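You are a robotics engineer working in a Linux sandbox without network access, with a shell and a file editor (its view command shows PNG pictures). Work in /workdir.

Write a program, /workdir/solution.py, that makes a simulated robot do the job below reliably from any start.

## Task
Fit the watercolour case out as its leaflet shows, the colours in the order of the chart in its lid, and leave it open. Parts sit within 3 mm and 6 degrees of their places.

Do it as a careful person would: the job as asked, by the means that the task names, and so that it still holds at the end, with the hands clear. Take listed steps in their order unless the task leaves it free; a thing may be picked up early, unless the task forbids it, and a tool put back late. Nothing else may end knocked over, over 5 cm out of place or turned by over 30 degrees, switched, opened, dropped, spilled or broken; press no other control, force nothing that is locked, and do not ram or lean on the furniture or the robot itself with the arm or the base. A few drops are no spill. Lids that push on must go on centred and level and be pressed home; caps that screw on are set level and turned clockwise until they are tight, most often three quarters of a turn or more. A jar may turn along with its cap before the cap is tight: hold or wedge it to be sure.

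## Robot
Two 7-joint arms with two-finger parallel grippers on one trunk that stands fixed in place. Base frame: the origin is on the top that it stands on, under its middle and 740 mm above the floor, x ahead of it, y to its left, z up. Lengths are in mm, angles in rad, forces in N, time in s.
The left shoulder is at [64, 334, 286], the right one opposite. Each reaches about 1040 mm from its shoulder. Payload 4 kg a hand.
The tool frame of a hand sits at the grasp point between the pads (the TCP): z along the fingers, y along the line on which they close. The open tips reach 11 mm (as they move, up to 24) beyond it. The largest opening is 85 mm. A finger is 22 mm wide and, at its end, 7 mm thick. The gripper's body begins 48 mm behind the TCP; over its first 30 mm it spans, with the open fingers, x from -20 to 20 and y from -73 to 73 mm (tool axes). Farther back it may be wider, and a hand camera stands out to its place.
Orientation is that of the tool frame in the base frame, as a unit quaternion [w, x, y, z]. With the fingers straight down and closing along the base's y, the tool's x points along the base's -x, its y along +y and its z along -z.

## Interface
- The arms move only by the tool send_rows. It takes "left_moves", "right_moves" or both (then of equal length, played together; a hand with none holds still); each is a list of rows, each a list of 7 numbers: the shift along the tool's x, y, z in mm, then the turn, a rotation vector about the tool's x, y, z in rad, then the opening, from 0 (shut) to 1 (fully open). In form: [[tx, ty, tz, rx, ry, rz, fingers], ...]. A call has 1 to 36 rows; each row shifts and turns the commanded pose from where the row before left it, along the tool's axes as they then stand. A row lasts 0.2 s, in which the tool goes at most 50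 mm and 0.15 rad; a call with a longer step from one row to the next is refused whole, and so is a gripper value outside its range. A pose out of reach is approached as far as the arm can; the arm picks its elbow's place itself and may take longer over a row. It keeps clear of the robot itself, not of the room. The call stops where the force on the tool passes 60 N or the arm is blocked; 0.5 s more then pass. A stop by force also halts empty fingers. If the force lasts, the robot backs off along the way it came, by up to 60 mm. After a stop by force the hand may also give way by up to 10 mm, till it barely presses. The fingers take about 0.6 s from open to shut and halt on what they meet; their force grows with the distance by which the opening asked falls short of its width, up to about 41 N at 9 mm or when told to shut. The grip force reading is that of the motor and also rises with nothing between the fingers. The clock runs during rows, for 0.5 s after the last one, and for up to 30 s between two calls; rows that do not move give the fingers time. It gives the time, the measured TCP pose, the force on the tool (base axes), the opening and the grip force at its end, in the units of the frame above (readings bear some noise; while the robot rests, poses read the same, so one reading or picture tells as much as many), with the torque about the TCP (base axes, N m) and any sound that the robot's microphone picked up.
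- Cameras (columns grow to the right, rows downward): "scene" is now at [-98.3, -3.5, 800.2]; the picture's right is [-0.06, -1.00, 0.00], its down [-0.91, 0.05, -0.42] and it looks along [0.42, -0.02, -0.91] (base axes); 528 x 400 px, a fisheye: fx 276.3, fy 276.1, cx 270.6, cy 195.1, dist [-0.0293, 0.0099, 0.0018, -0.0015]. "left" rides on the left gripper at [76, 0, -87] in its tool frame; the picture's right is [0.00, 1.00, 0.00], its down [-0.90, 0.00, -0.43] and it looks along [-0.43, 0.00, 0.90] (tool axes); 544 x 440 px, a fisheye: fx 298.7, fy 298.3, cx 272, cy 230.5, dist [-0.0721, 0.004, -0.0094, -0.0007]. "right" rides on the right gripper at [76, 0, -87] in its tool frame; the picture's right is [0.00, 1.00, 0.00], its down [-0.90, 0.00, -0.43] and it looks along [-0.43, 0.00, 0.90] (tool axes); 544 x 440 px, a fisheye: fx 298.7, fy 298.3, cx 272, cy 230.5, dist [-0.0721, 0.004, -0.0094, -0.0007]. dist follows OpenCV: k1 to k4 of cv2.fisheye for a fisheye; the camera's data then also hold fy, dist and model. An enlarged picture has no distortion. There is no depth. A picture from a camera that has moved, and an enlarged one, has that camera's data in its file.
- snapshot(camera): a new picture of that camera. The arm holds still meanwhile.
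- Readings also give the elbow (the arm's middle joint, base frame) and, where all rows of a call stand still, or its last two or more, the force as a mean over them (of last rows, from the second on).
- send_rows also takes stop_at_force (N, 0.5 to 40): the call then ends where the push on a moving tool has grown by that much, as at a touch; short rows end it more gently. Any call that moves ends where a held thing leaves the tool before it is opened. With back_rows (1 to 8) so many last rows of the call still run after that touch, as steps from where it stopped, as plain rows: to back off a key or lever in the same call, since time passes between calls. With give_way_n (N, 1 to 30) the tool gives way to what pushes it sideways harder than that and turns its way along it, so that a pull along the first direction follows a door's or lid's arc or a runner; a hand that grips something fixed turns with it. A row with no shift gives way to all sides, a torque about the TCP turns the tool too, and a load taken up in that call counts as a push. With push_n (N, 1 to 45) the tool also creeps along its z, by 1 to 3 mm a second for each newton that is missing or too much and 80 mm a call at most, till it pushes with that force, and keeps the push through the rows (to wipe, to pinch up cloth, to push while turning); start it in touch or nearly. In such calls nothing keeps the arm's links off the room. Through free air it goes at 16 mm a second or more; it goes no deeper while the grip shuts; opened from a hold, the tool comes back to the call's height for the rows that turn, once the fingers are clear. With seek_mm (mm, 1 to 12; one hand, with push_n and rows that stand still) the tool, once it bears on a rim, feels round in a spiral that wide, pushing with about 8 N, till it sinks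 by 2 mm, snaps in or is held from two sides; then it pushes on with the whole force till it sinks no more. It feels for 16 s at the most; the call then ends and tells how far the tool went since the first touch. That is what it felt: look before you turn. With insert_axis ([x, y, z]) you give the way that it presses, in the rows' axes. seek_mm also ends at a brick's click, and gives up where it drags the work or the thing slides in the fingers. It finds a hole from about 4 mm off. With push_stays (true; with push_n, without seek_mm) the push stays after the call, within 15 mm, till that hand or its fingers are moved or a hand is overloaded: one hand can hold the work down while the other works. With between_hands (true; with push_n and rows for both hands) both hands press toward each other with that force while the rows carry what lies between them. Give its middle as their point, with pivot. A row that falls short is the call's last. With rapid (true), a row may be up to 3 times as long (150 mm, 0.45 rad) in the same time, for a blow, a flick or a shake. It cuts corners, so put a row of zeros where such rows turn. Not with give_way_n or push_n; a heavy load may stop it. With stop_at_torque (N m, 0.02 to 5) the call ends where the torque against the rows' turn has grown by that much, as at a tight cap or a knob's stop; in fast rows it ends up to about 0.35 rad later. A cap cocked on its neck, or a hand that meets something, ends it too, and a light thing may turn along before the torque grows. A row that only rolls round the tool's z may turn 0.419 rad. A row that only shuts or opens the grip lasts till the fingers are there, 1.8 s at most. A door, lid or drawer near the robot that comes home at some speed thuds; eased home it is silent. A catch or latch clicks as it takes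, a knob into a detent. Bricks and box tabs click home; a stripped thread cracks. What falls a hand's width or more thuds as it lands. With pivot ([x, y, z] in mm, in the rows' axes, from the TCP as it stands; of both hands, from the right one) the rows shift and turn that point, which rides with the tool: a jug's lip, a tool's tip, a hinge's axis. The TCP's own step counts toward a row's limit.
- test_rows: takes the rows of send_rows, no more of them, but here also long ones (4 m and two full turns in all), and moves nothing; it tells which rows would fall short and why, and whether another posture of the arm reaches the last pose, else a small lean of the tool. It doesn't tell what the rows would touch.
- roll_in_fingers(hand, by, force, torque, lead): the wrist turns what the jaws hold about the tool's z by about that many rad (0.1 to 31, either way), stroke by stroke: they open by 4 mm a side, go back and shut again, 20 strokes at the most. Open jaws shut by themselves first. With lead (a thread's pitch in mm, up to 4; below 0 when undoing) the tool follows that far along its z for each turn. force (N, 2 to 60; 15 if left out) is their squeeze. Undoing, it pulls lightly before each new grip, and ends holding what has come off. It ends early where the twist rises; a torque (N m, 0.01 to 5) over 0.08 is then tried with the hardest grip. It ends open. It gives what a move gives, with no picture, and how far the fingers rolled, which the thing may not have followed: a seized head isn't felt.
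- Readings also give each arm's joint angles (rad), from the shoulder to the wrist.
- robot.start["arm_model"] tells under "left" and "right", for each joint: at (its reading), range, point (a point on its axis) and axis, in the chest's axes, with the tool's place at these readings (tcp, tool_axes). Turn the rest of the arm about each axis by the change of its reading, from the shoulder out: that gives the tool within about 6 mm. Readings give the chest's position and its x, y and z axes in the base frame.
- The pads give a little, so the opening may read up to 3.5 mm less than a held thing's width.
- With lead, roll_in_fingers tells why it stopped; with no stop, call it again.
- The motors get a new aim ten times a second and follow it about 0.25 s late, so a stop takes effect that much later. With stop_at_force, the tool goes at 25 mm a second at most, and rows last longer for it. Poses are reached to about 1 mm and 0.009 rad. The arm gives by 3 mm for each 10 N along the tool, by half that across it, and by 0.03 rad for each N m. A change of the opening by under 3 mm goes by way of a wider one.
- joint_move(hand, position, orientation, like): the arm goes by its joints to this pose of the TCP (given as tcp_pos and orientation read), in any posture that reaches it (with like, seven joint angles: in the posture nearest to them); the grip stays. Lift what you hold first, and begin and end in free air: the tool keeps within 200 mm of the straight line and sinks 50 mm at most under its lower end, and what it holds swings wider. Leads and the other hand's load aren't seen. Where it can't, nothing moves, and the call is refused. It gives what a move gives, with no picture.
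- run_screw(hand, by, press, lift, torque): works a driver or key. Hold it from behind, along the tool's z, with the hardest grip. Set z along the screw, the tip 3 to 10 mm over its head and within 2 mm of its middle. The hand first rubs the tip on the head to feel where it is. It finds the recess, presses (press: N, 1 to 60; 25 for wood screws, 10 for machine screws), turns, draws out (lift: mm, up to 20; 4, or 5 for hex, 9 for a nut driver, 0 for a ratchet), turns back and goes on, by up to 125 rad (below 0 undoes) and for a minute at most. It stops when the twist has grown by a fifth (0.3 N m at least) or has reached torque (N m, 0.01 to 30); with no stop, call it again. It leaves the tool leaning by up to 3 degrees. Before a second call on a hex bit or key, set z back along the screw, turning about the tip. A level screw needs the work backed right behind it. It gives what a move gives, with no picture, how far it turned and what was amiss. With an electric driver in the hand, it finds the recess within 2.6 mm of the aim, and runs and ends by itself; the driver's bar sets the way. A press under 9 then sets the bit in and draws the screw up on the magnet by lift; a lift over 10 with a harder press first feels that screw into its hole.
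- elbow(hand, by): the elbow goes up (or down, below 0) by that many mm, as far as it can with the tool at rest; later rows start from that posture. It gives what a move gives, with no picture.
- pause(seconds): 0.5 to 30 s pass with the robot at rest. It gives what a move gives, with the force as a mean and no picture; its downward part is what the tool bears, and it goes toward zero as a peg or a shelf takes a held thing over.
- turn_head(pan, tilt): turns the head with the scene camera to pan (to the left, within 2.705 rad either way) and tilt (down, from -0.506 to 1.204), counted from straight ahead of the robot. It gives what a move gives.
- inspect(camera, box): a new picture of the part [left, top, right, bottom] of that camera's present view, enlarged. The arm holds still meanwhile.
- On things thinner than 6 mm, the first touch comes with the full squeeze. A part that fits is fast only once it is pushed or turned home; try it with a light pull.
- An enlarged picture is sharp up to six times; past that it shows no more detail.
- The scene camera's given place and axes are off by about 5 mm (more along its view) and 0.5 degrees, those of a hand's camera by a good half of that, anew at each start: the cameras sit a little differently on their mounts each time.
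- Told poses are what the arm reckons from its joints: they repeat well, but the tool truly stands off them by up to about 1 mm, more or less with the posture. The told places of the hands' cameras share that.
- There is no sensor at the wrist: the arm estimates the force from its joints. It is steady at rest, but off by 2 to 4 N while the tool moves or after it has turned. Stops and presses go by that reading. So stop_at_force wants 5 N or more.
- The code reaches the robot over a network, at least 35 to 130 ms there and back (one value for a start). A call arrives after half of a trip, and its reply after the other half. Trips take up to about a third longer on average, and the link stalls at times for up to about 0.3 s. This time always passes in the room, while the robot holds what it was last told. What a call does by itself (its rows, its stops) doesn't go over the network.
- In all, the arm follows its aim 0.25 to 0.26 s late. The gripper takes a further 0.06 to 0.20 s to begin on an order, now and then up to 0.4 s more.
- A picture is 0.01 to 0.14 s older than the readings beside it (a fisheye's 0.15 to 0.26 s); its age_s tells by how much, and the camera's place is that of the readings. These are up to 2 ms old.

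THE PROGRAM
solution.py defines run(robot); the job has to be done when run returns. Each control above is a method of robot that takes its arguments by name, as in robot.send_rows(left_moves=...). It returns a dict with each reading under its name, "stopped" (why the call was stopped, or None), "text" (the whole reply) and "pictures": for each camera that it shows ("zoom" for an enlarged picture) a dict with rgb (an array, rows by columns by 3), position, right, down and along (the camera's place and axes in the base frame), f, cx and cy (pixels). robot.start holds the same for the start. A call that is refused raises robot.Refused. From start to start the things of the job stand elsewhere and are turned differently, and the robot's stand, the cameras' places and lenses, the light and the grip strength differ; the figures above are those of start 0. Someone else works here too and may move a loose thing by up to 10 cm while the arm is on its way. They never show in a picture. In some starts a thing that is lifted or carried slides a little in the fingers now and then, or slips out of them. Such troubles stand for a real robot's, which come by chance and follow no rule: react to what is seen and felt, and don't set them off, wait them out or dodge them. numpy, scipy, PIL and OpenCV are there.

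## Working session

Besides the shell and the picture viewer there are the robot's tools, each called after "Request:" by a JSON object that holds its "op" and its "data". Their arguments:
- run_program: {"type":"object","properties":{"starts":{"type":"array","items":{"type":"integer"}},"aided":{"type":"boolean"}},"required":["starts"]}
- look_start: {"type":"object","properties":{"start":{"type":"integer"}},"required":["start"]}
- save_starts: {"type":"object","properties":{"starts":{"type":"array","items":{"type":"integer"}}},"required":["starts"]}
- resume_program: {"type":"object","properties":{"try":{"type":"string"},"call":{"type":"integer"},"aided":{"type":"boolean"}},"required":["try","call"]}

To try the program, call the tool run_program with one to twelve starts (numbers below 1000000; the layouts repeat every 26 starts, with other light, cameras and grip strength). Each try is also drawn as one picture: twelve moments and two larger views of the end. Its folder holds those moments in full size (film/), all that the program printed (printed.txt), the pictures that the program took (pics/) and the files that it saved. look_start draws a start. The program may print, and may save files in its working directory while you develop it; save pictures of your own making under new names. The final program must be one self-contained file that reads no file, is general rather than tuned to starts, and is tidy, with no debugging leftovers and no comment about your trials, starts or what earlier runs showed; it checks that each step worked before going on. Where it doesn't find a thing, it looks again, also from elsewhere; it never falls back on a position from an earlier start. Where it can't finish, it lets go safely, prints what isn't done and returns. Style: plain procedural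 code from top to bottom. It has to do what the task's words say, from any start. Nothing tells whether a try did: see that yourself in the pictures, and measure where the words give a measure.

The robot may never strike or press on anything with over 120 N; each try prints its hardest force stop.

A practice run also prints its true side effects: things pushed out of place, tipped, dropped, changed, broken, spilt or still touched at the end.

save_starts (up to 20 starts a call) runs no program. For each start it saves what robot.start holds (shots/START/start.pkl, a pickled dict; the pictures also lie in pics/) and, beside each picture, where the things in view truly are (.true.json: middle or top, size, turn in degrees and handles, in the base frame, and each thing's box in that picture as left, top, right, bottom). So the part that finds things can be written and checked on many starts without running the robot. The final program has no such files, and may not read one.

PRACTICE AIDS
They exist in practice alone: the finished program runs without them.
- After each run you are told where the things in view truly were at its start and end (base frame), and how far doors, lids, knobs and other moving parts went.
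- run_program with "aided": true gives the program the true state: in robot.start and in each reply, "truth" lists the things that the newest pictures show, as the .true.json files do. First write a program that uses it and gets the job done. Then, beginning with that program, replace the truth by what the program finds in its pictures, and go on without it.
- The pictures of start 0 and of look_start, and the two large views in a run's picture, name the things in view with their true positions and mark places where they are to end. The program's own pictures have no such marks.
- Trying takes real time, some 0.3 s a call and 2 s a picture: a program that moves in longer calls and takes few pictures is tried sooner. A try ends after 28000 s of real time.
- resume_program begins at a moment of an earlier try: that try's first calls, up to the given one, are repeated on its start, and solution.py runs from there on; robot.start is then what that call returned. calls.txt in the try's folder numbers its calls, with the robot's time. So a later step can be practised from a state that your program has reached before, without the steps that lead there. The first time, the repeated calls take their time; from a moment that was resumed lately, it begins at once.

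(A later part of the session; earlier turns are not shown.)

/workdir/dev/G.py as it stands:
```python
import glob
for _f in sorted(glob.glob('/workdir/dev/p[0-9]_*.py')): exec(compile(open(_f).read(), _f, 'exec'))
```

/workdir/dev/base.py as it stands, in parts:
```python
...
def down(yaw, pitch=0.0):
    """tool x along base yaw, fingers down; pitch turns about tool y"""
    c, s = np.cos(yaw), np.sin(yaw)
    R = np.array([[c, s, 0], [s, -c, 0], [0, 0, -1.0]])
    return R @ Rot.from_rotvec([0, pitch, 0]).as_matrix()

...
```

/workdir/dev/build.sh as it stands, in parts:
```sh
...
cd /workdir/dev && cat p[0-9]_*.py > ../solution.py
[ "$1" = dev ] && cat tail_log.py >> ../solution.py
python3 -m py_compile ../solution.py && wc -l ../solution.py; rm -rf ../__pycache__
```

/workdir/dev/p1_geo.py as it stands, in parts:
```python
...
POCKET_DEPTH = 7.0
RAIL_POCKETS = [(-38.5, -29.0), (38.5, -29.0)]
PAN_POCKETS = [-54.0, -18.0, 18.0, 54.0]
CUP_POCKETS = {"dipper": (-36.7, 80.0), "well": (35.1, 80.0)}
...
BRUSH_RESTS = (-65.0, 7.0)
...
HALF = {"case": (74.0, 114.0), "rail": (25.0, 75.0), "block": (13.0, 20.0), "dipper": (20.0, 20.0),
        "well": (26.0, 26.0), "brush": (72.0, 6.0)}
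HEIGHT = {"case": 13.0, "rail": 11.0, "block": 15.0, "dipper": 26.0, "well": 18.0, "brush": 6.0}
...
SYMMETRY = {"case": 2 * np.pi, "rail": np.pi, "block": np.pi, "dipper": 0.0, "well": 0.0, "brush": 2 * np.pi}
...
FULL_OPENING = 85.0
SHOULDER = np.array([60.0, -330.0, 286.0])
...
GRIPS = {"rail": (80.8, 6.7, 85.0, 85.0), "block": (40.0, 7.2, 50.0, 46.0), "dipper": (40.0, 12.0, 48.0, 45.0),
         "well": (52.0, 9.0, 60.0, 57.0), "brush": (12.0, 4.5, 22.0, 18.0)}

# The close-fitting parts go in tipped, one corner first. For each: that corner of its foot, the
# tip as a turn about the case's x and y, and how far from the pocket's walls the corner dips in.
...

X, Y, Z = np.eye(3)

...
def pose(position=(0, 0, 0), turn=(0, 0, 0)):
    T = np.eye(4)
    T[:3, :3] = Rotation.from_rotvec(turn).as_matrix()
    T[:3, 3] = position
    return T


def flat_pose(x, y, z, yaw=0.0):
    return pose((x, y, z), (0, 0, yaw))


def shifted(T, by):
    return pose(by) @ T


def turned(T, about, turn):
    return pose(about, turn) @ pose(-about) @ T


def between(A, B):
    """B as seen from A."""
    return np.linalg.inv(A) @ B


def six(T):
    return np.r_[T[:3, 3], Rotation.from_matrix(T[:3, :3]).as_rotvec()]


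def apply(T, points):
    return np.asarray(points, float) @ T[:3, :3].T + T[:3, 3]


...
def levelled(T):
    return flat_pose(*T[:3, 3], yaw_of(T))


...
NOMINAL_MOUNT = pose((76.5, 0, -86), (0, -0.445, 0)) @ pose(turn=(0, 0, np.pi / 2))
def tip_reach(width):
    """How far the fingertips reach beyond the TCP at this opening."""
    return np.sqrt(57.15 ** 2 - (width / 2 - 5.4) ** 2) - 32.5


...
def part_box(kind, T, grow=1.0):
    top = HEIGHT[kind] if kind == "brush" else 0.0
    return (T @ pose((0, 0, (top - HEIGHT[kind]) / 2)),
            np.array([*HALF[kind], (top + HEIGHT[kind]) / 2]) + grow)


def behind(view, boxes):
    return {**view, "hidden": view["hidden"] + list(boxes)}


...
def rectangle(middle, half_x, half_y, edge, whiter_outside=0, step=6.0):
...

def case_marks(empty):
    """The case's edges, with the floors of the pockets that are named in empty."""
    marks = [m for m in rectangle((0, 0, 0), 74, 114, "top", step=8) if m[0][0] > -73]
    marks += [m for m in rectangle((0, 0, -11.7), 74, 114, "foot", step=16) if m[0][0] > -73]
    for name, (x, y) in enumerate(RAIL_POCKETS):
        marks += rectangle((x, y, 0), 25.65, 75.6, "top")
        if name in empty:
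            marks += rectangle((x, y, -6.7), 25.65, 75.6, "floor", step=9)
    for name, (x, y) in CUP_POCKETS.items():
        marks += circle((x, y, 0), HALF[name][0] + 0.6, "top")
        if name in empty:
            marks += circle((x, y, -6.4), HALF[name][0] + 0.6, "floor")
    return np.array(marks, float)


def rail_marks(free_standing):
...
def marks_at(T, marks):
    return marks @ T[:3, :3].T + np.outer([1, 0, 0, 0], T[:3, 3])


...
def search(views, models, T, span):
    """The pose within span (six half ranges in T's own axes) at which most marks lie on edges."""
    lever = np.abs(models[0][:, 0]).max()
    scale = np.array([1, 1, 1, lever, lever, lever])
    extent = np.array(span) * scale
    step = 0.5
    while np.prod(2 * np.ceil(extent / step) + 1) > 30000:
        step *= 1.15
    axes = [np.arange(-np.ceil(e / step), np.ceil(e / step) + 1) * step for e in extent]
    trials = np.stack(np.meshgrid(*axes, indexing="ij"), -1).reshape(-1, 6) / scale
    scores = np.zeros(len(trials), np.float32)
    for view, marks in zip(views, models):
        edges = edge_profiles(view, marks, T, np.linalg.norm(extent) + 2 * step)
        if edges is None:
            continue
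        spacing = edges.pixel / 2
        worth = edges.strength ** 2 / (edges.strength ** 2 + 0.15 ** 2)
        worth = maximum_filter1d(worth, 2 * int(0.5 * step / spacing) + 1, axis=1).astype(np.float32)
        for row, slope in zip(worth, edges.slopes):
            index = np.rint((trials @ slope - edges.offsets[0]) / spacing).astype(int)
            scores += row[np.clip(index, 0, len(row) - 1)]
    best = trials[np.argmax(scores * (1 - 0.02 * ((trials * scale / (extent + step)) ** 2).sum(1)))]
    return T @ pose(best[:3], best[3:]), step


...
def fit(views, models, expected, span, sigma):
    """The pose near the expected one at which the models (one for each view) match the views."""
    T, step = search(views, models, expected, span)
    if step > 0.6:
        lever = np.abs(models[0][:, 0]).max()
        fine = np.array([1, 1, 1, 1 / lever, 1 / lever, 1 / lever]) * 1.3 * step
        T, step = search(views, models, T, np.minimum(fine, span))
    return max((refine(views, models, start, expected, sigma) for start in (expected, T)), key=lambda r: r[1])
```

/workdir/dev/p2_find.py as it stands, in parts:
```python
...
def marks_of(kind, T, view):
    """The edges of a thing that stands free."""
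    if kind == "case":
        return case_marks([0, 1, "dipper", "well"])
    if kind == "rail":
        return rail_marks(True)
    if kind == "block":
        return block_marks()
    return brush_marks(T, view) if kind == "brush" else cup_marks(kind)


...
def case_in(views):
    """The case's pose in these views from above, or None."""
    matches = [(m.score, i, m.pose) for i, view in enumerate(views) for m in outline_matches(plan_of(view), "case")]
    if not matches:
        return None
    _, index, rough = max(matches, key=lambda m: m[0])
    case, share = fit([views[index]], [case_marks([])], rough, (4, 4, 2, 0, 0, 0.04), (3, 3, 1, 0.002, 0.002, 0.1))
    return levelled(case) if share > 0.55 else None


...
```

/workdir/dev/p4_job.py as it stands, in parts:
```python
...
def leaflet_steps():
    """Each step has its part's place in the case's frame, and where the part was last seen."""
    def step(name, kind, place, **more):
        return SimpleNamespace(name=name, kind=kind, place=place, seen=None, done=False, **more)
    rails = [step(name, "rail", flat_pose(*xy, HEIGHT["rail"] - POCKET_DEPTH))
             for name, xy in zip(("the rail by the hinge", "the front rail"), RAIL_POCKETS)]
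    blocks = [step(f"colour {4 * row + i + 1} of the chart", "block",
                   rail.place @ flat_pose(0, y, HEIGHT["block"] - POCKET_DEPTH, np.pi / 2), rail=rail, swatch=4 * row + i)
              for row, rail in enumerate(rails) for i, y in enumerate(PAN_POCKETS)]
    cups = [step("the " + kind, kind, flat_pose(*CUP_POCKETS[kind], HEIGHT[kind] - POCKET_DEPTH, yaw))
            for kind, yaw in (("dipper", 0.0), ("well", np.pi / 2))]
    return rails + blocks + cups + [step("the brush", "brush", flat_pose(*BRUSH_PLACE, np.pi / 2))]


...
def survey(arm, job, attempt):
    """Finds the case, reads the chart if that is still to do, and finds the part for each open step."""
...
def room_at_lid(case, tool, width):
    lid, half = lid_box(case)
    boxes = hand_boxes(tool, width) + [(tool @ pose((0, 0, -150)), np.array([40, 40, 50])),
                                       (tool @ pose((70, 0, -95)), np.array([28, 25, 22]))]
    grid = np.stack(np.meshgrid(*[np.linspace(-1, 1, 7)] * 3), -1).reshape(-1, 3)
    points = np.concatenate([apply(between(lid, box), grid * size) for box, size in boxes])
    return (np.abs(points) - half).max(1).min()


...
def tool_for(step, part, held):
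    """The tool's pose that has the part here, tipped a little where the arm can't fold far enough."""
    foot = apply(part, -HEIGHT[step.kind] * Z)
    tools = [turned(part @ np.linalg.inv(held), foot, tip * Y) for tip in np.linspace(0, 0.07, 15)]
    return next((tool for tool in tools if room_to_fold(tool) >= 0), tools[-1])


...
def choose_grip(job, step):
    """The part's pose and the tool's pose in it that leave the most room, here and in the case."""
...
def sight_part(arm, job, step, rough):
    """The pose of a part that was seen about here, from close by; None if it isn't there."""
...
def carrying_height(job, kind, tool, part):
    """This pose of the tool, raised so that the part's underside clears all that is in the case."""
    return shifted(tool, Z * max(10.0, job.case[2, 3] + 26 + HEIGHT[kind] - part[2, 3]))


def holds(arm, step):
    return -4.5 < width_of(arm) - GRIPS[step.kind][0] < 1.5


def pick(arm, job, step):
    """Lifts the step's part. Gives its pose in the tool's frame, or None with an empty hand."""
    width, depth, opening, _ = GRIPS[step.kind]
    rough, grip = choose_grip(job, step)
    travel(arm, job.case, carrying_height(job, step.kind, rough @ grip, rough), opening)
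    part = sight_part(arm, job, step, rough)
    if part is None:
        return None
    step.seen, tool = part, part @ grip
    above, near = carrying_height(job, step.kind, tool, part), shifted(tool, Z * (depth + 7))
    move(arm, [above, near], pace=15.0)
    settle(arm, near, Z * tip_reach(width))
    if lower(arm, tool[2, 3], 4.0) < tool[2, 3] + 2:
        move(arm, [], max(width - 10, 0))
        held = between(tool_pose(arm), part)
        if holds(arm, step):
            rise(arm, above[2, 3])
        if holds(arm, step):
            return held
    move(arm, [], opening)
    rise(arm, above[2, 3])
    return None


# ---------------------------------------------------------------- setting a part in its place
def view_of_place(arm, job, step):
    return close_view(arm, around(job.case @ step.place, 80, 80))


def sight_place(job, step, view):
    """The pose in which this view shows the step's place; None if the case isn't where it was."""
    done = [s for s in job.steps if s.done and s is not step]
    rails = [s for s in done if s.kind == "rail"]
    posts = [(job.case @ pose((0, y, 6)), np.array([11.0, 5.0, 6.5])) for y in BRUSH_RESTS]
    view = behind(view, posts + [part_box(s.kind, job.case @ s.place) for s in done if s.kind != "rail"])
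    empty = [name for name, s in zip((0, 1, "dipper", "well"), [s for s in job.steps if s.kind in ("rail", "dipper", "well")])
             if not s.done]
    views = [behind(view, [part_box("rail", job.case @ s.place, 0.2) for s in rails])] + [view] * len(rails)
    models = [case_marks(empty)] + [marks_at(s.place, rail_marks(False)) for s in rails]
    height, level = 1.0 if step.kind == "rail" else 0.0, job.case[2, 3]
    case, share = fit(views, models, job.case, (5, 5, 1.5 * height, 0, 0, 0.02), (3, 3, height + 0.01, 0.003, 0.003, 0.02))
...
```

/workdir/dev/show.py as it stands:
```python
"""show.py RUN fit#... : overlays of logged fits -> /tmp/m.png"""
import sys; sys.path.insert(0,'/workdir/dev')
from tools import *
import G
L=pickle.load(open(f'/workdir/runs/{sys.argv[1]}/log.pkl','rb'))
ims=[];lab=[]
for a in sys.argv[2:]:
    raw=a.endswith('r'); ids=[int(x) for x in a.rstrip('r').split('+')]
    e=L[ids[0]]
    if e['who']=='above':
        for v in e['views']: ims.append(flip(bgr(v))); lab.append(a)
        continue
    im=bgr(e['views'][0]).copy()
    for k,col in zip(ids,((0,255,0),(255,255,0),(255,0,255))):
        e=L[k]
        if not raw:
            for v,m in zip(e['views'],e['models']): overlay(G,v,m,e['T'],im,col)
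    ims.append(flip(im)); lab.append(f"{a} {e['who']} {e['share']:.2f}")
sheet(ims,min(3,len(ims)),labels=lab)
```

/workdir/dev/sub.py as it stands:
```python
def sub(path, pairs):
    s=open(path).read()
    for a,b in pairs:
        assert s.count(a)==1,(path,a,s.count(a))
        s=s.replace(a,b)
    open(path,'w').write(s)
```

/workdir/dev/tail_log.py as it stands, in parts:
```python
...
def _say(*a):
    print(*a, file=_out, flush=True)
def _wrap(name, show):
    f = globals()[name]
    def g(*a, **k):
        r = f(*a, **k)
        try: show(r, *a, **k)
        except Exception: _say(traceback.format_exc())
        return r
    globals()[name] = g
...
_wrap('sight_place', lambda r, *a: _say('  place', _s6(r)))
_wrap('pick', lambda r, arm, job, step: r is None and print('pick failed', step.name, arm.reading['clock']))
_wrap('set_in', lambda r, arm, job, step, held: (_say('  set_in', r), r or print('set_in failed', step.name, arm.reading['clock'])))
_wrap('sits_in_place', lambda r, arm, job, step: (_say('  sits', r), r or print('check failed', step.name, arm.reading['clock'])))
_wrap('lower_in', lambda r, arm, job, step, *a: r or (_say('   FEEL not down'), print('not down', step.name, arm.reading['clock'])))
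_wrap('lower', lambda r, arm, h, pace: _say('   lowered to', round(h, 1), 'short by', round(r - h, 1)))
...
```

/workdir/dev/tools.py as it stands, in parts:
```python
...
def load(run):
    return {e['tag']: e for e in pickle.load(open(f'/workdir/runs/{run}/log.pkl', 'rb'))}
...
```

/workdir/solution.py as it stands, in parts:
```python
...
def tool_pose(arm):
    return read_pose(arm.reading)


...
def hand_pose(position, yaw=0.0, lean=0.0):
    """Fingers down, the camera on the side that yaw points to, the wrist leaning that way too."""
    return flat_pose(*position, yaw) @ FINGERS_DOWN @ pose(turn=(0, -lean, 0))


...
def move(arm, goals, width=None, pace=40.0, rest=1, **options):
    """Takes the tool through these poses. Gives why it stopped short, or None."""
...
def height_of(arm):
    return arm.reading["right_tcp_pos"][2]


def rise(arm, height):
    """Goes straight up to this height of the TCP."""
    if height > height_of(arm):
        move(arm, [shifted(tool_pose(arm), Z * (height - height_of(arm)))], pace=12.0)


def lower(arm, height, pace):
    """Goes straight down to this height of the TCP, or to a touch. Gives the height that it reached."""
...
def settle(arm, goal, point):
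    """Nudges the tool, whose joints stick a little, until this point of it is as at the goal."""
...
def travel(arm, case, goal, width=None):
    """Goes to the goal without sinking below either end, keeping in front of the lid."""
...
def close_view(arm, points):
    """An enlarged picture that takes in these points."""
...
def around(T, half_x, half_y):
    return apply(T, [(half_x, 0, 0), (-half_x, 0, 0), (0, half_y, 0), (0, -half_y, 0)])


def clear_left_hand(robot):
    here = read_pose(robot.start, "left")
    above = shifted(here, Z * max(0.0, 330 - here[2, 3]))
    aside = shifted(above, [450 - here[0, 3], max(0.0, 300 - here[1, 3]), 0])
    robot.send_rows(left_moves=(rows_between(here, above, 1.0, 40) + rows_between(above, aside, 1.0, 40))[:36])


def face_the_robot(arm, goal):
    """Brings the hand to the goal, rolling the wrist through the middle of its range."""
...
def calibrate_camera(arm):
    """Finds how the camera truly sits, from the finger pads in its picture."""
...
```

View /workdir/runs/024_start20/film.png

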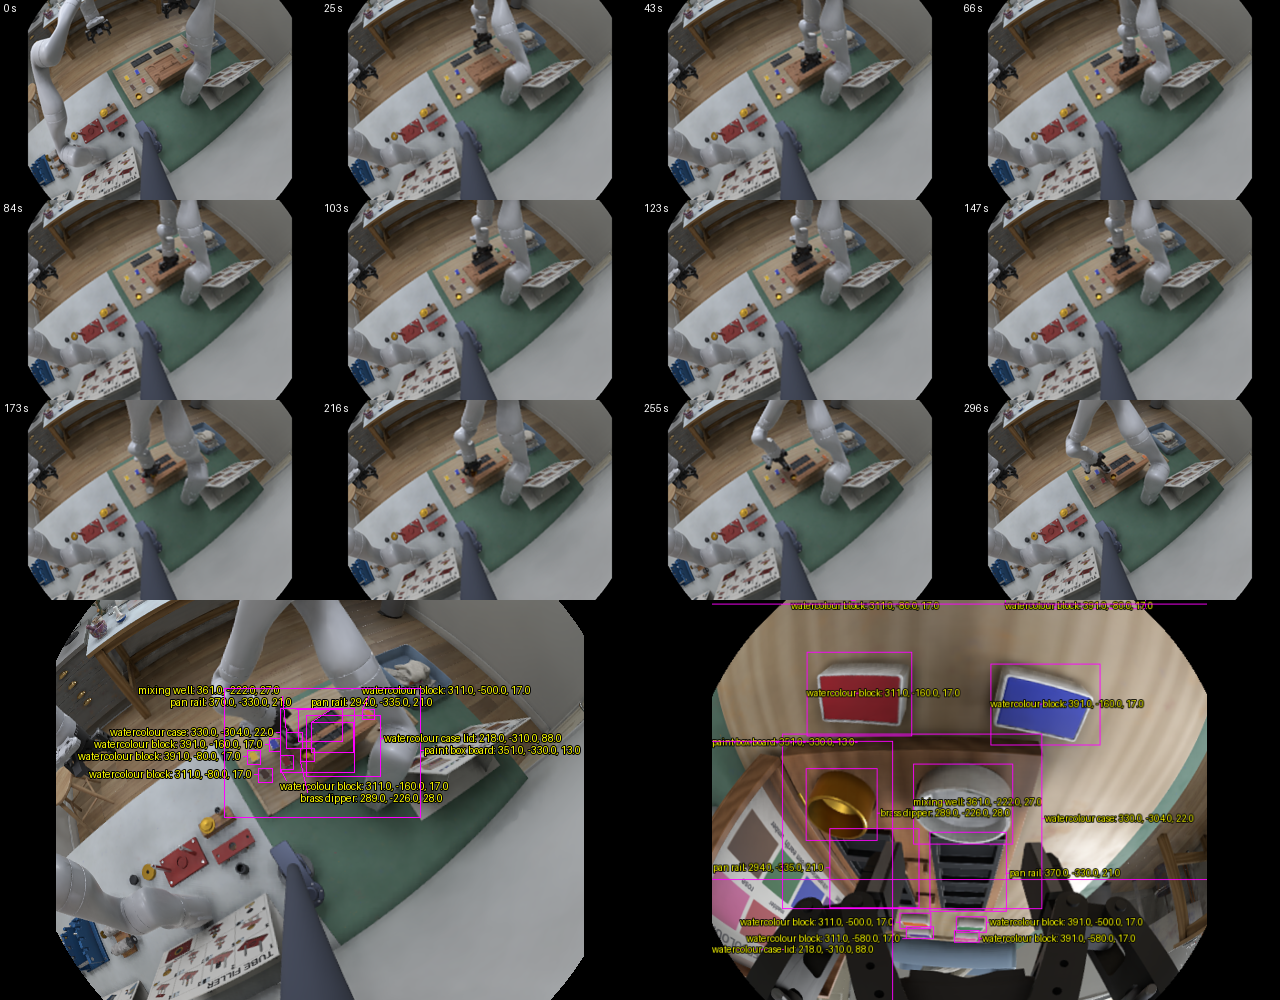

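```bash
cd /workdir/dev; python3 -c "
import json,glob
f=sorted(glob.glob('/workdir/shots/3/pics/*.true.json'))[0]; d=json.load(open(f)); print(type(d)); 
for x in (d if isinstance(d,list) else d.get('things',d))[:30]:
    if any(k in str(x)[:60] for k in ('block','dipper','brush','rail')): print(x)
" | sed -n '1,3p;9,14p' | cut -c1-330; cat t_find.py | head -50
```

```text
<class 'dict'>
{'name': 'pan rail', 'centre': [466.0, -425.0, 15.0], 'size': [150.0, 50.0, 11.0], 'yaw': 90.0, 'tilt': 0, 'foot_top_z': [9.0, 20.0], 'box': [16, 221, 79, 255]}
{'name': 'pan rail', 'centre': [466.0, -235.0, 15.0], 'size': [150.0, 50.0, 11.0], 'yaw': 90.0, 'tilt': 0, 'foot_top_z': [9.0, 20.0], 'box': [87, 220, 189, 259]}
{'name': 'watercolour block', 'centre': [391.0, -160.0, 17.0], 'size': [26.0, 40.0, 15.0], 'yaw': 86.0, 'tilt': 0, 'foot_top_z': [9.0, 24.0], 'box': [166, 164, 193, 203]}
{'name': 'watercolour block', 'centre': [391.0, -500.0, 17.0], 'size': [26.0, 40.0, 15.0], 'yaw': 86.0, 'tilt': 0, 'foot_top_z': [9.0, 24.0], 'box': [2, 183, 20, 212]}
{'name': 'watercolour block', 'centre': [311.0, -80.0, 17.0], 'size': [26.0, 40.0, 15.0], 'yaw': 97.0, 'tilt': 0, 'foot_top_z': [9.0, 24.0], 'box': [231, 92, 262, 131]}
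{'name': 'brass dipper', 'centre': [231.0, -80.0, 22.0], 'size': [40.0, 40.0, 26.0], 'yaw': 90.0, 'tilt': 0, 'foot_top_z': [9.0, 35.0], 'box': [224, 21, 267, 60]}
{'name': 'travel brush', 'centre': [236.0, -545.0, 23.0], 'size': [144.0, 12.0, 12.0], 'yaw': 90.0, 'tilt': 5, 'foot_top_z': [17.0, 29.0], 'box': [-17, 104, 10, 132]}
import sys,time; sys.path.insert(0,'/workdir/dev')
from tools import *
import G
for s in sys.argv[1:]:
    L=pickle.load(open(f'/workdir/runs/011_start{s}/log.pkl','rb'))
    V=[L[f'top{i}'] for i in range(3)]
    t=time.time()
    case=G.case_in(V)
    sw,paper=G.read_chart(L['chart'],case); bal=paper.mean()/paper
    print(s,G.six(case),paper,bal)
    th=G.things_in([G.behind(v,[G.lid_box(case)]) for v in V],bal)
    for k in G.PART_KINDS:
        print(k,' '.join(f"{t.score:.2f}({t.pose[0,3]:.0f},{t.pose[1,3]:.0f})" for t in th if t.kind==k))
    B=[t for t in th if t.kind=='block']
    C=G.colour_gaps(sw*bal,[b.colour for b in B]); r,c=G.linear_sum_assignment(C+10*(0.85-np.array([b.score for b in B])))
    print(C[:,c].round(1).diagonal(), (C[:,c]+np.eye(8)*99).min(1).round(1),[tuple(B[i].pose[:2,3].round().astype(int).tolist()) for i in c], round(time.time()-t,1))
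```

```bash
cd /workdir/dev; cat > _e.py <<'EOF'
from sub import sub
s=open('p1_geo.py').read()
a=s.index('# The close-fitting parts go in tipped'); b=s.index('X, Y, Z = np.eye(3)')
open('p1_geo.py','w').write(s[:a]+s[b:])
sub('p1_geo.py',[('''    lever = np.abs(models[0][:, 0]).max()
    scale = np.array([1, 1, 1, lever, lever, lever])
    extent = np.array(span) * scale
    step = 0.5
    while np.prod(2 * np.ceil(extent / step) + 1) > 30000:
''','''    x, y, z = np.abs(models[0][:, 0]).max(0)
    scale = np.array([1, 1, 1, 0.7 * max(y, z), 0.7 * max(x, z), max(x, y)])
    extent = np.array(span) * scale
    step = 0.5
    while np.prod(2 * np.ceil(extent / step) + 1) > 60000:
'''),
('''    """The pose within span (six half ranges in T's own axes) at which most marks lie on edges."""
''','''    """The pose within span (six half ranges in T's own axes) at which most marks lie on edges,
    and the span that is left to search round it."""
'''),
('''    return T @ pose(best[:3], best[3:]), step
''','''    return T @ pose(best[:3], best[3:]), np.minimum(1.3 * step / scale, span)
'''),
('''    T, step = search(views, models, expected, span)
    if step > 0.6:
        lever = np.abs(models[0][:, 0]).max()
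        fine = np.array([1, 1, 1, 1 / lever, 1 / lever, 1 / lever]) * 1.3 * step
        T, step = search(views, models, T, np.minimum(fine, span))
''','''    T, span = search(views, models, expected, span)
    if span.max() > 0.8:
        T, _ = search(views, models, T, span)
''')])
s=open('p4_job.py').read()
a=s.index('def pick(arm'); 
s=s[:a]+'''def pick(arm, job, step):
    """Lifts the step's part. Gives whether the hand holds it."""
    width, depth, opening, _ = GRIPS[step.kind]
    rough, grip = choose_grip(job, step)
    travel(arm, job.case, carrying_height(job, step.kind, rough @ grip, rough), opening)
    part = sight_part(arm, job, step, rough)
    if part is None:
        return False
    step.seen, tool = part, part @ grip
    step.picked_at = tool
    above, near = carrying_height(job, step.kind, tool, part), shifted(tool, Z * (depth + 7))
    move(arm, [above, near], pace=15.0)
    settle(arm, near, Z * tip_reach(width))
    if lower(arm, tool[2, 3], 4.0) < tool[2, 3] + max(2.0, depth - 3.5):
        move(arm, [], max(width - 10, 0))
        arm.held = between(tool_pose(arm), part)
        if holds(arm, step):
            rise(arm, above[2, 3])
        if holds(arm, step):
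            return True
    move(arm, [], opening)
    rise(arm, above[2, 3])
    return False


# ---------------------------------------------------------------- setting a part in its place
def view_of_place(arm, job, step):
    return close_view(arm, around(job.case @ step.place, 80, 80))


def sight_place(job, step, view):
    """The pose in which this view shows the step's place; None if the case isn't where it was."""
    done = [s for s in job.steps if s.done and s is not step]
    rails = [s for s in done if s.kind == "rail"]
    posts = [(job.case @ pose((0, y, 6)), np.array([11.0, 5.0, 6.5])) for y in BRUSH_RESTS]
    view = behind(view, posts + [part_box(s.kind, job.case @ s.place) for s in done if s.kind != "rail"])
    views = [behind(view, [part_box("rail", job.case @ s.place, 0.2) for s in rails])] + [view] * len(rails)
    models = [case_marks([s.name for s in done])] + [marks_at(s.place, rail_marks(False)) for s in rails]
    height = 0.0 if rails else 1.0
    case, share = fit(views, models, job.case, (5, 5, 1.5 * height, 0, 0, 0.02),
                      (3, 3, height + 0.01, 0.003, 0.003, 0.02))
    if share < 0.45:
        return None
    place = levelled(case @ step.place)
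    if rails:
        place[2, 3] = (job.case @ step.place)[2, 3]
    job.case = place @ np.linalg.inv(step.place)
    if step.kind != "block":
        return place
    rail, _ = fit([view], [rail_marks(False)], job.case @ step.rail.place, (0.5, 0.5, 0, 0, 0, 0),
                  (0.5, 0.5, 0.1, 0.002, 0.002, 0.005))
    return levelled(rail @ between(step.rail.place, step.place))


def sight_held(arm, step, view):
    """Finds how the part lies in the fingers now. Gives whether it shows there."""
    expected = view["tool"] @ arm.held
    part, share = fit([view], [marks_of(step.kind, expected, view)], expected, (8, 1, 6, 0, 0.3, 0),
                      (3, 0.5, 2.5, 0.01, 0.1, 0.03 if SYMMETRY[step.kind] else 1e-3))
    if share > 0.55:
        arm.held = between(view["tool"], part)
    return share > 0.55


def let_go(arm, job, step):
    """Opens the fingers and raises them clear of all that is in the case."""
    opening = GRIPS[step.kind][3]
    move(arm, [], opening)
    arm.held = None
    rise(arm, max(height_of(arm) + 12, job.case[2, 3] + 36 + tip_reach(opening)))


def put_back(arm, job, step):
    """Sets the held part down where it was picked up."""
    travel(arm, job.case, shifted(step.picked_at, Z * 45))
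    lower(arm, step.picked_at[2, 3] - 6, 3.0)
    let_go(arm, job, step)


def lead_in(job, step, target, seat):
    """The way in for a rail, which fits closely all round. Tipped, it dips one corner into the pocket
    and slides it up to the two walls there, which then guide it as it comes level."""
    axes = job.case[:3, :2] * -np.sign(step.place[0, 3])
    corner = apply(target, -HEIGHT["rail"] * Z) + axes @ HALF["rail"]
    stages = [(-1.6, 9.5, -0.035, 0.08), (-1.6, 5.0, -0.035, 0.08), (1.4, 5.0, -0.035, 0.08),
              (1.8, 4.5, 0.0, 0.08), (2.2, 3.5, 0.0, 0.0)]
    return [shifted(turned(seat, corner, axes @ tip), axes @ (slide, slide) + height * Z)
            for slide, height, *tip in stages]


def is_down(arm, job, step, target):
    """Whether a new picture shows the held part's whole foot below the rim of its place."""
    if not (holds(arm, step) and sight_held(arm, step, view_of_place(arm, job, step))):
        return False
    foot = around(tool_pose(arm) @ arm.held @ pose(-HEIGHT[step.kind] * Z), *HALF[step.kind])
    return foot[:, 2].max() < target[2, 3] - HEIGHT[step.kind] + 4.8


def lower_in(arm, job, step, target, seat):
    """Lowers the held part into its place, feeling for it if it lands on the rim. Gives whether it got down."""
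    way = lead_in(job, step, target, seat) if step.kind == "rail" else [shifted(seat, Z * (POCKET_DEPTH + 2.5))]
    move(arm, [shifted(way[0], Z * 20)], pace=15.0)
    if lower(arm, way[0][2, 3], 5.0) > way[0][2, 3] + 1.8:
        return False
    settle(arm, way[0], apply(arm.held, -HEIGHT[step.kind] * Z))
    if len(way) > 1:
        move(arm, way[1:], pace=1.5, rest=0)
    lower(arm, seat[2, 3] - 1.5, 1.5)
    if is_down(arm, job, step, target):
        return True
    if step.kind == "brush" or not holds(arm, step):
        return False
    move(arm, [], push_n=9.0, seek_mm=2.0, insert_axis=[float(v) for v in -tool_pose(arm)[2, :3]])
    return is_down(arm, job, step, target)


def set_in(arm, job, step):
    """Carries the held part to its place and lowers it in. Gives whether it let go of it there."""
    target = job.case @ step.place
    above = carrying_height(job, step.kind, tool_for(step, target, arm.held), target)
    travel(arm, job.case, above)
    for _ in range(2):
        view = view_of_place(arm, job, step)
        if not (holds(arm, step) and sight_held(arm, step, view)):
            break
        target = sight_place(job, step, behind(view, [part_box(step.kind, view["tool"] @ arm.held)]))
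        if target is None:
            break
        if lower_in(arm, job, step, target, tool_for(step, target, arm.held)):
            let_go(arm, job, step)
            return True
        rise(arm, above[2, 3])
    if holds(arm, step):
        put_back(arm, job, step)
    arm.held = None
    return False


def sits_in_place(arm, job, step):
    """Looks from just above the step's place whether its part lies there, level and fully down."""
    view = view_of_place(arm, job, step)
    target = sight_place(job, step, behind(view, [part_box(step.kind, job.case @ step.place)]))
    if target is None:
        return False
    marks = rail_marks(False) if step.kind == "rail" else marks_of(step.kind, target, view)
    part, share = fit([view], [marks[marks[:, 3, 2] > 0.1]], target, (10, 3, 3, 0, 0, 0),
                      (2, 2, 2, 0.03, 0.03, 0.05 if SYMMETRY[step.kind] else 1e-3))
    off = six(between(target, part))
    return share > 0.55 and np.abs(off[:3]).max() < 2.7 and np.abs(off[3:]).max() < 0.08


def run(robot):
    arm = SimpleNamespace(robot=robot, reading=robot.start, opening=1.0, mount=NOMINAL_MOUNT, held=None)
    job = SimpleNamespace(steps=leaflet_steps(), case=None, swatches=None)
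    clear_left_hand(robot)
    face_the_robot(arm, hand_pose((SHOULDER[0] + 270, SHOULDER[1] - 165, 240)))
    calibrate_camera(arm)
    for step in job.steps:
        for attempt in range(5):
            if step.seen is None:
                survey(arm, job, attempt // 2)
            if step.seen is not None and pick(arm, job, step) and set_in(arm, job, step):
                step.done = sits_in_place(arm, job, step)
            if step.done:
                break
            step.seen = None
        if not step.done:
            break
    travel(arm, job.case, hand_pose((330, -330, 240)), FULL_OPENING)
    print("Not done:", [step.name for step in job.steps if not step.done])
'''
open('p4_job.py','w').write(s)
sub('p4_job.py',[('np.array([40, 40, 50])','np.array([52, 52, 50])'),
('''    rails = [step(name, "rail", flat_pose(*xy, HEIGHT["rail"] - POCKET_DEPTH))
             for name, xy in zip(("the rail by the hinge", "the front rail"), RAIL_POCKETS)]''',
'''    rails = [step(name, "rail", flat_pose(*xy, HEIGHT["rail"] - POCKET_DEPTH)) for name, xy in RAIL_POCKETS.items()]'''),
('''step("the " + kind, kind, flat''','''step(kind, kind, flat'''),
('step("the brush", "brush"','step("brush", "brush"')])
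sub('p1_geo.py',[('RAIL_POCKETS = [(-38.5, -29.0), (38.5, -29.0)]','RAIL_POCKETS = {"rail by the hinge": (-38.5, -29.0), "front rail": (38.5, -29.0)}'),
('''def case_marks(empty):
    """The case's edges, with the floors of the pockets that are named in empty."""''','''def case_marks(filled):
    """The case's edges, with the floors of its pockets but for those that are named in filled."""'''),
('''    for name, (x, y) in enumerate(RAIL_POCKETS):
        marks += rectangle((x, y, 0), 25.65, 75.6, "top")
        if name in empty:''','''    for name, (x, y) in RAIL_POCKETS.items():
        marks += rectangle((x, y, 0), 25.65, 75.6, "top")
        if name not in filled:'''),
('''        if name in empty:
            marks += circle''','''        if name not in filled:
            marks += circle''')])
sub('p2_find.py',[('case_marks([0, 1, "dipper", "well"])','case_marks([])'),('[case_marks([])], rough','[case_marks([*RAIL_POCKETS, *CUP_POCKETS])], rough')])
sub('tail_log.py',[("lambda r, arm, job, step: r is None and print('pick failed'","lambda r, arm, job, step: r or print('pick failed'"),
("lambda r, arm, job, step, held: (_say('  set_in'","lambda r, arm, job, step: (_say('  set_in'"),
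("_wrap('lower_in', lambda r, arm, job, step, *a: r or (_say('   FEEL not down'), print('not down', step.name, arm.reading['clock'])))",
"""_wrap('is_down', lambda r, arm, job, step, target: (_say('   down' if r else '   FEEL not down', (around(tool_pose(arm) @ arm.held @ pose(-HEIGHT[step.kind] * Z), *HALF[step.kind])[:, 2] - target[2, 3] + HEIGHT[step.kind]).round(1)), r or print('not down', step.name, arm.reading['clock'])))""")])
EOF
python3 _e.py && cat > tail_ins.py <<'EOF'


# ---- insertion experiment: the same part in and out with aim errors
def _run(robot):
    arm = SimpleNamespace(robot=robot, reading=robot.start, opening=1.0, mount=NOMINAL_MOUNT)
    job = SimpleNamespace(steps=leaflet_steps(), case=None, swatches=None)
    clear_left_hand(robot)
    face_the_robot(arm, hand_pose((SHOULDER[0] + 270, SHOULDER[1] - 165, 240)))
    calibrate_camera(arm)
    survey(arm, job, 0)
    for step in job.steps[:2]:
        step.done = pick(arm, job, step) and set_in(arm, job, step) and sits_in_place(arm, job, step)
    E = 1.2
    for step in (job.steps[10], job.steps[11]):
        out = []
        for err in ((E, 0), (-E, 0), (0, -E), (0, E), (0, 0)):
            if not pick(arm, job, step): break
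            target = job.case @ step.place
            travel(arm, job.case, carrying_height(job, step.kind, tool_for(step, target, arm.held), target))
            view = view_of_place(arm, job, step)
            sight_held(arm, step, view)
            target = sight_place(job, step, behind(view, [part_box(step.kind, view["tool"] @ arm.held)]))
            target = shifted(target, (*err, 0))
            ok = lower_in(arm, job, step, target, tool_for(step, target, arm.held))
            if not ok:
                rise(arm, 90); put_back(arm, job, step); out.append('NOT'); continue
            let_go(arm, job, step)
            out.append(str(sits_in_place(arm, job, step)))
            step.seen = job.case @ step.place
        step.done = True
        print(step.name, *out)
EOF
cat p[0-9]_*.py tail_log.py tail_ins.py > ../solution.py; python3 -m py_compile ../solution.py && echo built
```

```text
built
```

Request:
{"op": "run_program", "data": {"starts": [20,3]}}

```text
start 20: the program ran to its end; ended at 193 s after 164 calls; force stops 0; side effects: none; picture: runs/025_start20/film.png
truly, at the start (base frame, mm): pan rail middle [466.0, -425.0, 15.0], turned 90.0 degrees; pan rail middle [466.0, -235.0, 15.0], turned 90.0 degrees; watercolour block middle [391.0, -80.0, 17.0], turned 90.0 degrees; watercolour block middle [311.0, -500.0, 17.0], turned 96.0 degrees; watercolour block middle [311.0, -160.0, 17.0], turned 85.0 degrees; watercolour block middle [391.0, -580.0, 17.0], turned 88.0 degrees; watercolour block middle [311.0, -580.0, 17.0], turned 97.0 degrees; watercolour block middle [391.0, -160.0, 17.0], turned 86.0 degrees; watercolour block middle [391.0, -500.0, 17.0], turned 86.0 degrees; watercolour block middle [311.0,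 -80.0, 17.0], turned 97.0 degrees; mixing well middle [231.0, -160.0, 18.0], turned 90.0 degrees; brass dipper middle [231.0, -80.0, 22.0], turned 90.0 degrees; travel brush middle [236.0, -545.0, 23.0], turned 90.0 degrees; watercolour case lid middle [204.0, -330.0, 89.0], turned to 105.0 degrees (shut 0.0, open 105.0); paint box board middle [351.0, -330.0, 13.0], turned 90.0 degrees; watercolour case middle [316.0, -330.0, 22.0], turned 90.0 degrees
truly, at the end (base frame, mm): pan rail middle [275.0, -357.0, 21.0], turned 90.0 degrees; pan rail middle [352.0, -358.0, 21.0], turned 90.0 degrees; watercolour block middle [391.0, -80.0, 17.0], turned 90.0 degrees; watercolour block middle [311.0, -500.0, 17.0], turned 96.0 degrees; watercolour block middle [311.0, -160.0, 17.0], turned 85.0 degrees; watercolour block middle [391.0, -580.0, 17.0], turned 88.0 degrees; watercolour block middle [311.0, -580.0, 17.0], turned 97.0 degrees; watercolour block middle [391.0, -160.0, 17.0], turned 86.0 degrees; watercolour block middle [391.0, -500.0, 17.0], turned 86.0 degrees; watercolour block middle [311.0, -80.0, 17.0], turned 97.0 degrees; mixing well middle [230.0, -97.0, 18.0], turned 97.0 degrees; brass dipper middle [277.0, -249.0, 28.0], turned 79.0 degrees; travel brush middle [236.0, -545.0, 23.0], turned 90.0 degrees; watercolour case lid middle [202.0, -328.0, 88.0], turned to 105.0 degrees (shut 0.0, open 105.0); watercolour case middle [313.0, -328.0, 22.0], turned 90.0 degrees; paint box board middle [351.0, -330.0, 13.0], turned 90.0 degrees
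truly, parts that move: watercolour case lid turns from 0 (shut) to 105 (open) degrees: 105 at the start, 105 to 105 on the way, 105 at the end
not down dipper 93.7
not down dipper 133.3
not down dipper 161.6
dipper True True True True True
pick failed well 192.7
well

start 3: the program ran to its end; ended at 299 s after 243 calls; force stops 0; side effects: none; picture: runs/025_start3/film.png
truly, at the start (base frame, mm): pan rail middle [466.0, -425.0, 15.0], turned 90.0 degrees; pan rail middle [466.0, -235.0, 15.0], turned 90.0 degrees; watercolour block middle [391.0, -80.0, 17.0], turned 90.0 degrees; watercolour block middle [311.0, -500.0, 17.0], turned 96.0 degrees; watercolour block middle [311.0, -160.0, 17.0], turned 85.0 degrees; watercolour block middle [391.0, -580.0, 17.0], turned 88.0 degrees; watercolour block middle [311.0, -580.0, 17.0], turned 97.0 degrees; watercolour block middle [391.0, -160.0, 17.0], turned 86.0 degrees; watercolour block middle [391.0, -500.0, 17.0], turned 86.0 degrees; watercolour block middle [311.0, -80.0, 17.0], turned 97.0 degrees; mixing well middle [231.0, -160.0, 18.0], turned 90.0 degrees; brass dipper middle [231.0, -80.0, 22.0], turned 90.0 degrees; travel brush middle [236.0, -545.0, 23.0], turned 90.0 degrees; empty paint tube middle [261.0, 98.0, 45.0], turned 90.0 degrees; brass nozzle middle [261.0, 158.0, 29.0], turned 90.0 degrees; yoke middle [166.0, 122.0, 16.0], turned 90.0 degrees
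truly, at the end (base frame, mm): pan rail middle [280.0, -361.0, 21.0], turned 88.0 degrees; pan rail middle [356.0, -363.0, 21.0], turned 88.0 degrees; watercolour block middle [391.0, -80.0, 17.0], turned 90.0 degrees; watercolour block middle [311.0, -500.0, 17.0], turned 96.0 degrees; watercolour block middle [311.0, -160.0, 17.0], turned 85.0 degrees; watercolour block middle [391.0, -580.0, 17.0], turned 88.0 degrees; watercolour block middle [311.0, -580.0, 17.0], turned 97.0 degrees; watercolour block middle [391.0, -160.0, 17.0], turned 86.0 degrees; watercolour block middle [391.0, -500.0, 17.0], turned 86.0 degrees; watercolour block middle [311.0, -80.0, 17.0], turned 97.0 degrees; mixing well middle [357.0, -253.0, 24.0], turned 88.0 degrees; brass dipper middle [285.0, -252.0, 28.0], turned 99.0 degrees; travel brush middle [236.0, -545.0, 23.0], turned 90.0 degrees; paint box board middle [351.0, -330.0, 13.0], turned 90.0 degrees; watercolour case middle [319.0, -333.0, 22.0], turned 88.0 degrees; watercolour case lid middle [207.0, -329.0, 88.0], turned to 105.0 degrees (shut 0.0, open 105.0)
truly, parts that move: watercolour case lid turns from 0 (shut) to 105 (open) degrees: 105 at the start, 105 to 105 on the way, 105 at the end
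not down dipper 91.5
not down dipper 133.5
not down dipper 187.1
dipper True True True True True
well True True True True True
```

```bash
cd /workdir/dev; grep -h " down" ../runs/025_start*/trace.txt | tr -s ' ' | tr '\n' ';'; echo; python3 stats.py 025 | grep -v "^025" | cut -c1-190
```

```text
 down [0.3 0.3 0.6 0.1]; down [0.6 0.6 0.7 0.5]; FEEL not down [7.2 1.5 4.4 4.3]; down [-1.8 -0.2 -1. -1. ]; down [-1.3 -0.6 -0.9 -1. ]; FEEL not down [6.8 3.5 4.9 5.4]; down [-2.3 -0.7 -1.6 -1.4]; FEEL not down [ 6.6 -0.7 3.1 2.8]; down [-2.1 -0.3 -1.1 -1.3]; down [4.5 2.8 3.8 3.5]; down [0.1 0.2 0.2 0.2]; down [0.5 0.9 0.7 0.7]; FEEL not down [6. 6. 6.1 5.9]; down [-4.1 -0.8 -2.2 -2.6]; down [-3.7 -0.8 -2.1 -2.3]; FEEL not down [6. 5.9 6. 5.9]; down [-4.7 -0.1 -2.2 -2.6]; down [-3.9 -0.2 -2. -2. ]; FEEL not down [5.7 5.2 5.6 5.4]; down [-4. -0.9 -2.3 -2.5]; down [0.1 0.3 0.4 0.1]; down [-0.2 -0.2 -0.2 -0.2]; down [-0.1 0. -0.1 0.1]; down [ 1. -0.7 0.1 0.3]; down [-0.1 0. -0. -0. ];
calibrate_camera-       n=  2 share min 0.85 (025_start20#0) med 0.87 mean [ 1.78  1.31  2.02 -0.07 -0.06  0.16] max [2.65 1.87 4.82 0.12 0.09 0.18]
case_in         -       n=  2 share min 0.86 (025_start20#2) med 0.86 mean [-0.19 -0.1  -1.06  0.08 -0.12  0.01] max [0.23 0.22 1.36 0.15 0.2  0.02]
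read_chart      -       n=  2 share min 0.99 (025_start20#3) med 0.99 mean [ 0.65 -0.32 -0.42 -0.17 -0.11 -0.1 ] max [1.15 0.42 0.7  0.26 0.23 0.13]
sight_held      dipper  n= 26 share min 0.57 (025_start3#20) med 0.72 mean [-0.41  0.    0.    0.14  1.45 -0.  ] max [ 2.67  0.48  4.15  0.74 13.72  0.01]
sight_held      rail    n=  8 share min 0.67 (025_start3#11) med 0.73 mean [ 0.05  0.02 -0.04  0.02 -0.02  0.02] max [0.31 0.32 0.16 0.2  0.35 0.08]
sight_held      well    n= 10 share min 0.64 (025_start3#64) med 0.76 mean [-0.23 -0.03  0.05 -0.03 -0.21  0.  ] max [0.89 0.37 0.77 0.17 1.96 0.  ]
sight_part      dipper  n= 10 share min 0.73 (025_start20#43) med 0.79 mean [-0.67  0.12 -0.34  0.01  0.06  0.  ] max [3.71 0.65 0.85 0.02 0.13 0.  ]
sight_part      rail    n=  4 share min 0.85 (025_start3#10) med 0.87 mean [ 2.77  0.45 -0.27 -0.04 -0.14  0.29] max [3.37 0.96 0.37 0.1  0.2  0.47]
sight_part      well    n=  6 share min 0.06 (025_start20#49) med 0.81 mean [-1.71  0.94 -0.14 -0.02  0.    0.  ] max [7.98 6.85 0.82 0.02 0.05 0.  ]
sight_place     dipper  n= 20 share min 0.64 (025_start3#40) med 0.72 mean [ 0.04 -0.13 -0.    0.09 -0.14 -0.04] max [1.26 1.96 0.01 0.23 0.36 1.29]
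sight_place     rail    n=  8 share min 0.70 (025_start20#14) med 0.94 mean [-0.03  0.01  0.13 -0.02  0.   -0.14] max [2.64 1.54 0.83 0.07 0.3  0.54]
sight_place     well    n= 10 share min 0.74 (025_start3#53) med 0.80 mean [-0.1   0.11  0.    0.01 -0.02 -0.01] max [0.67 0.83 0.   0.1  0.13 0.26]
sits_in_place   dipper  n= 10 share min 0.67 (025_start20#35) med 0.69 mean [-0.11  0.05 -0.53  0.82  1.05  0.  ] max [1.14 0.65 0.9  1.13 1.52 0.  ]
sits_in_place   rail    n=  4 share min 0.86 (025_start3#15) med 0.88 mean [ 0.35 -0.07  0.17  0.02 -0.11  0.11] max [0.67 0.42 0.21 0.22 0.28 0.3 ]
sits_in_place   well    n=  5 share min 0.73 (025_start3#72) med 0.74 mean [ 0.13 -0.28  0.13 -0.18 -0.05  0.  ] max [0.59 0.73 0.29 0.37 0.3  0.  ]
```

```bash
cd /workdir/dev; grep -B1 " down" ../runs/025_start3/trace.txt | grep -v "^--" | paste - - | tr -s ' ' | cut -c1-150 | sed -n 3,11p;  grep -B1 " down" ../runs/025_start20/trace.txt | grep -v "^--" | paste - - | tr -s ' ' | cut -c1-150 | tail -2; grep -B4 "down \[4.5" ../runs/025_start20/trace.txt | cut -c1-180;  python3 show.py 025_start3 17 19 20 20r 27 64
```

```text
 fit#19 sight_held share 0.75 d [-0.2 0.02 -0.13 0.14 -0.53 0. ]	 FEEL not down [6. 6. 6.1 5.9]
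 fit#20 sight_held share 0.57 d [-1. 0.01 -1.54 0.09 4.4 0. ]	 down [-4.1 -0.8 -2.2 -2.6]
 fit#26 sight_held share 0.63 d [-0.8 0. -1.53 0.09 3.26 0. ]	 down [-3.7 -0.8 -2.1 -2.3]
 fit#32 sight_held share 0.73 d [ 0.73 -0. 1.01 0.09 -1.23 0. ]	 FEEL not down [6. 5.9 6. 5.9]
 fit#33 sight_held share 0.57 d [-2.03 0.02 -3.06 -0.02 6.53 -0. ]	 down [-4.7 -0.1 -2.2 -2.6]
 fit#39 sight_held share 0.59 d [-0.91 -0.07 -1.65 -0.05 4.79 0. ]	 down [-3.9 -0.2 -2. -2. ]
 fit#45 sight_held share 0.76 d [-0.42 -0.01 -0.16 0.09 -1.32 -0. ]	 FEEL not down [5.7 5.2 5.6 5.4]
 fit#46 sight_held share 0.61 d [-1.04 0.01 -1.58 0.05 4.39 -0. ]	 down [-4. -0.9 -2.3 -2.5]
 fit#52 sight_held share 0.80 d [ 0.18 -0.01 0.08 0.06 0.21 0. ]	 down [0.1 0.3 0.4 0.1]
 fit#40 sight_held share 0.69 d [ 2.67 -0.06 4.15 0.02 13.72 0. ]	 down [-2.1 -0.3 -1.1 -1.3]
 fit#46 sight_held share 0.71 d [-0.51 0.05 0.25 -0.02 -2.48 -0. ]	 down [4.5 2.8 3.8 3.5]
   settle [ 0.18 -0.03  0.3 ] -0.0014 F [-0.5  0.1 -0.7]
   move lower t 186.8 stopped stopped in row 8 (right hand): the force on the tool changed by as muc guard tcp [ 276.4 -248.3   55.9] F [-0.3  0.5 -1.3] w 39.6 []
   lowered to 51.0 short by 4.9
   fit#46 sight_held share 0.71 d [-0.51  0.05  0.25 -0.02 -2.48 -0.  ]
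   down [4.5 2.8 3.8 3.5]
```

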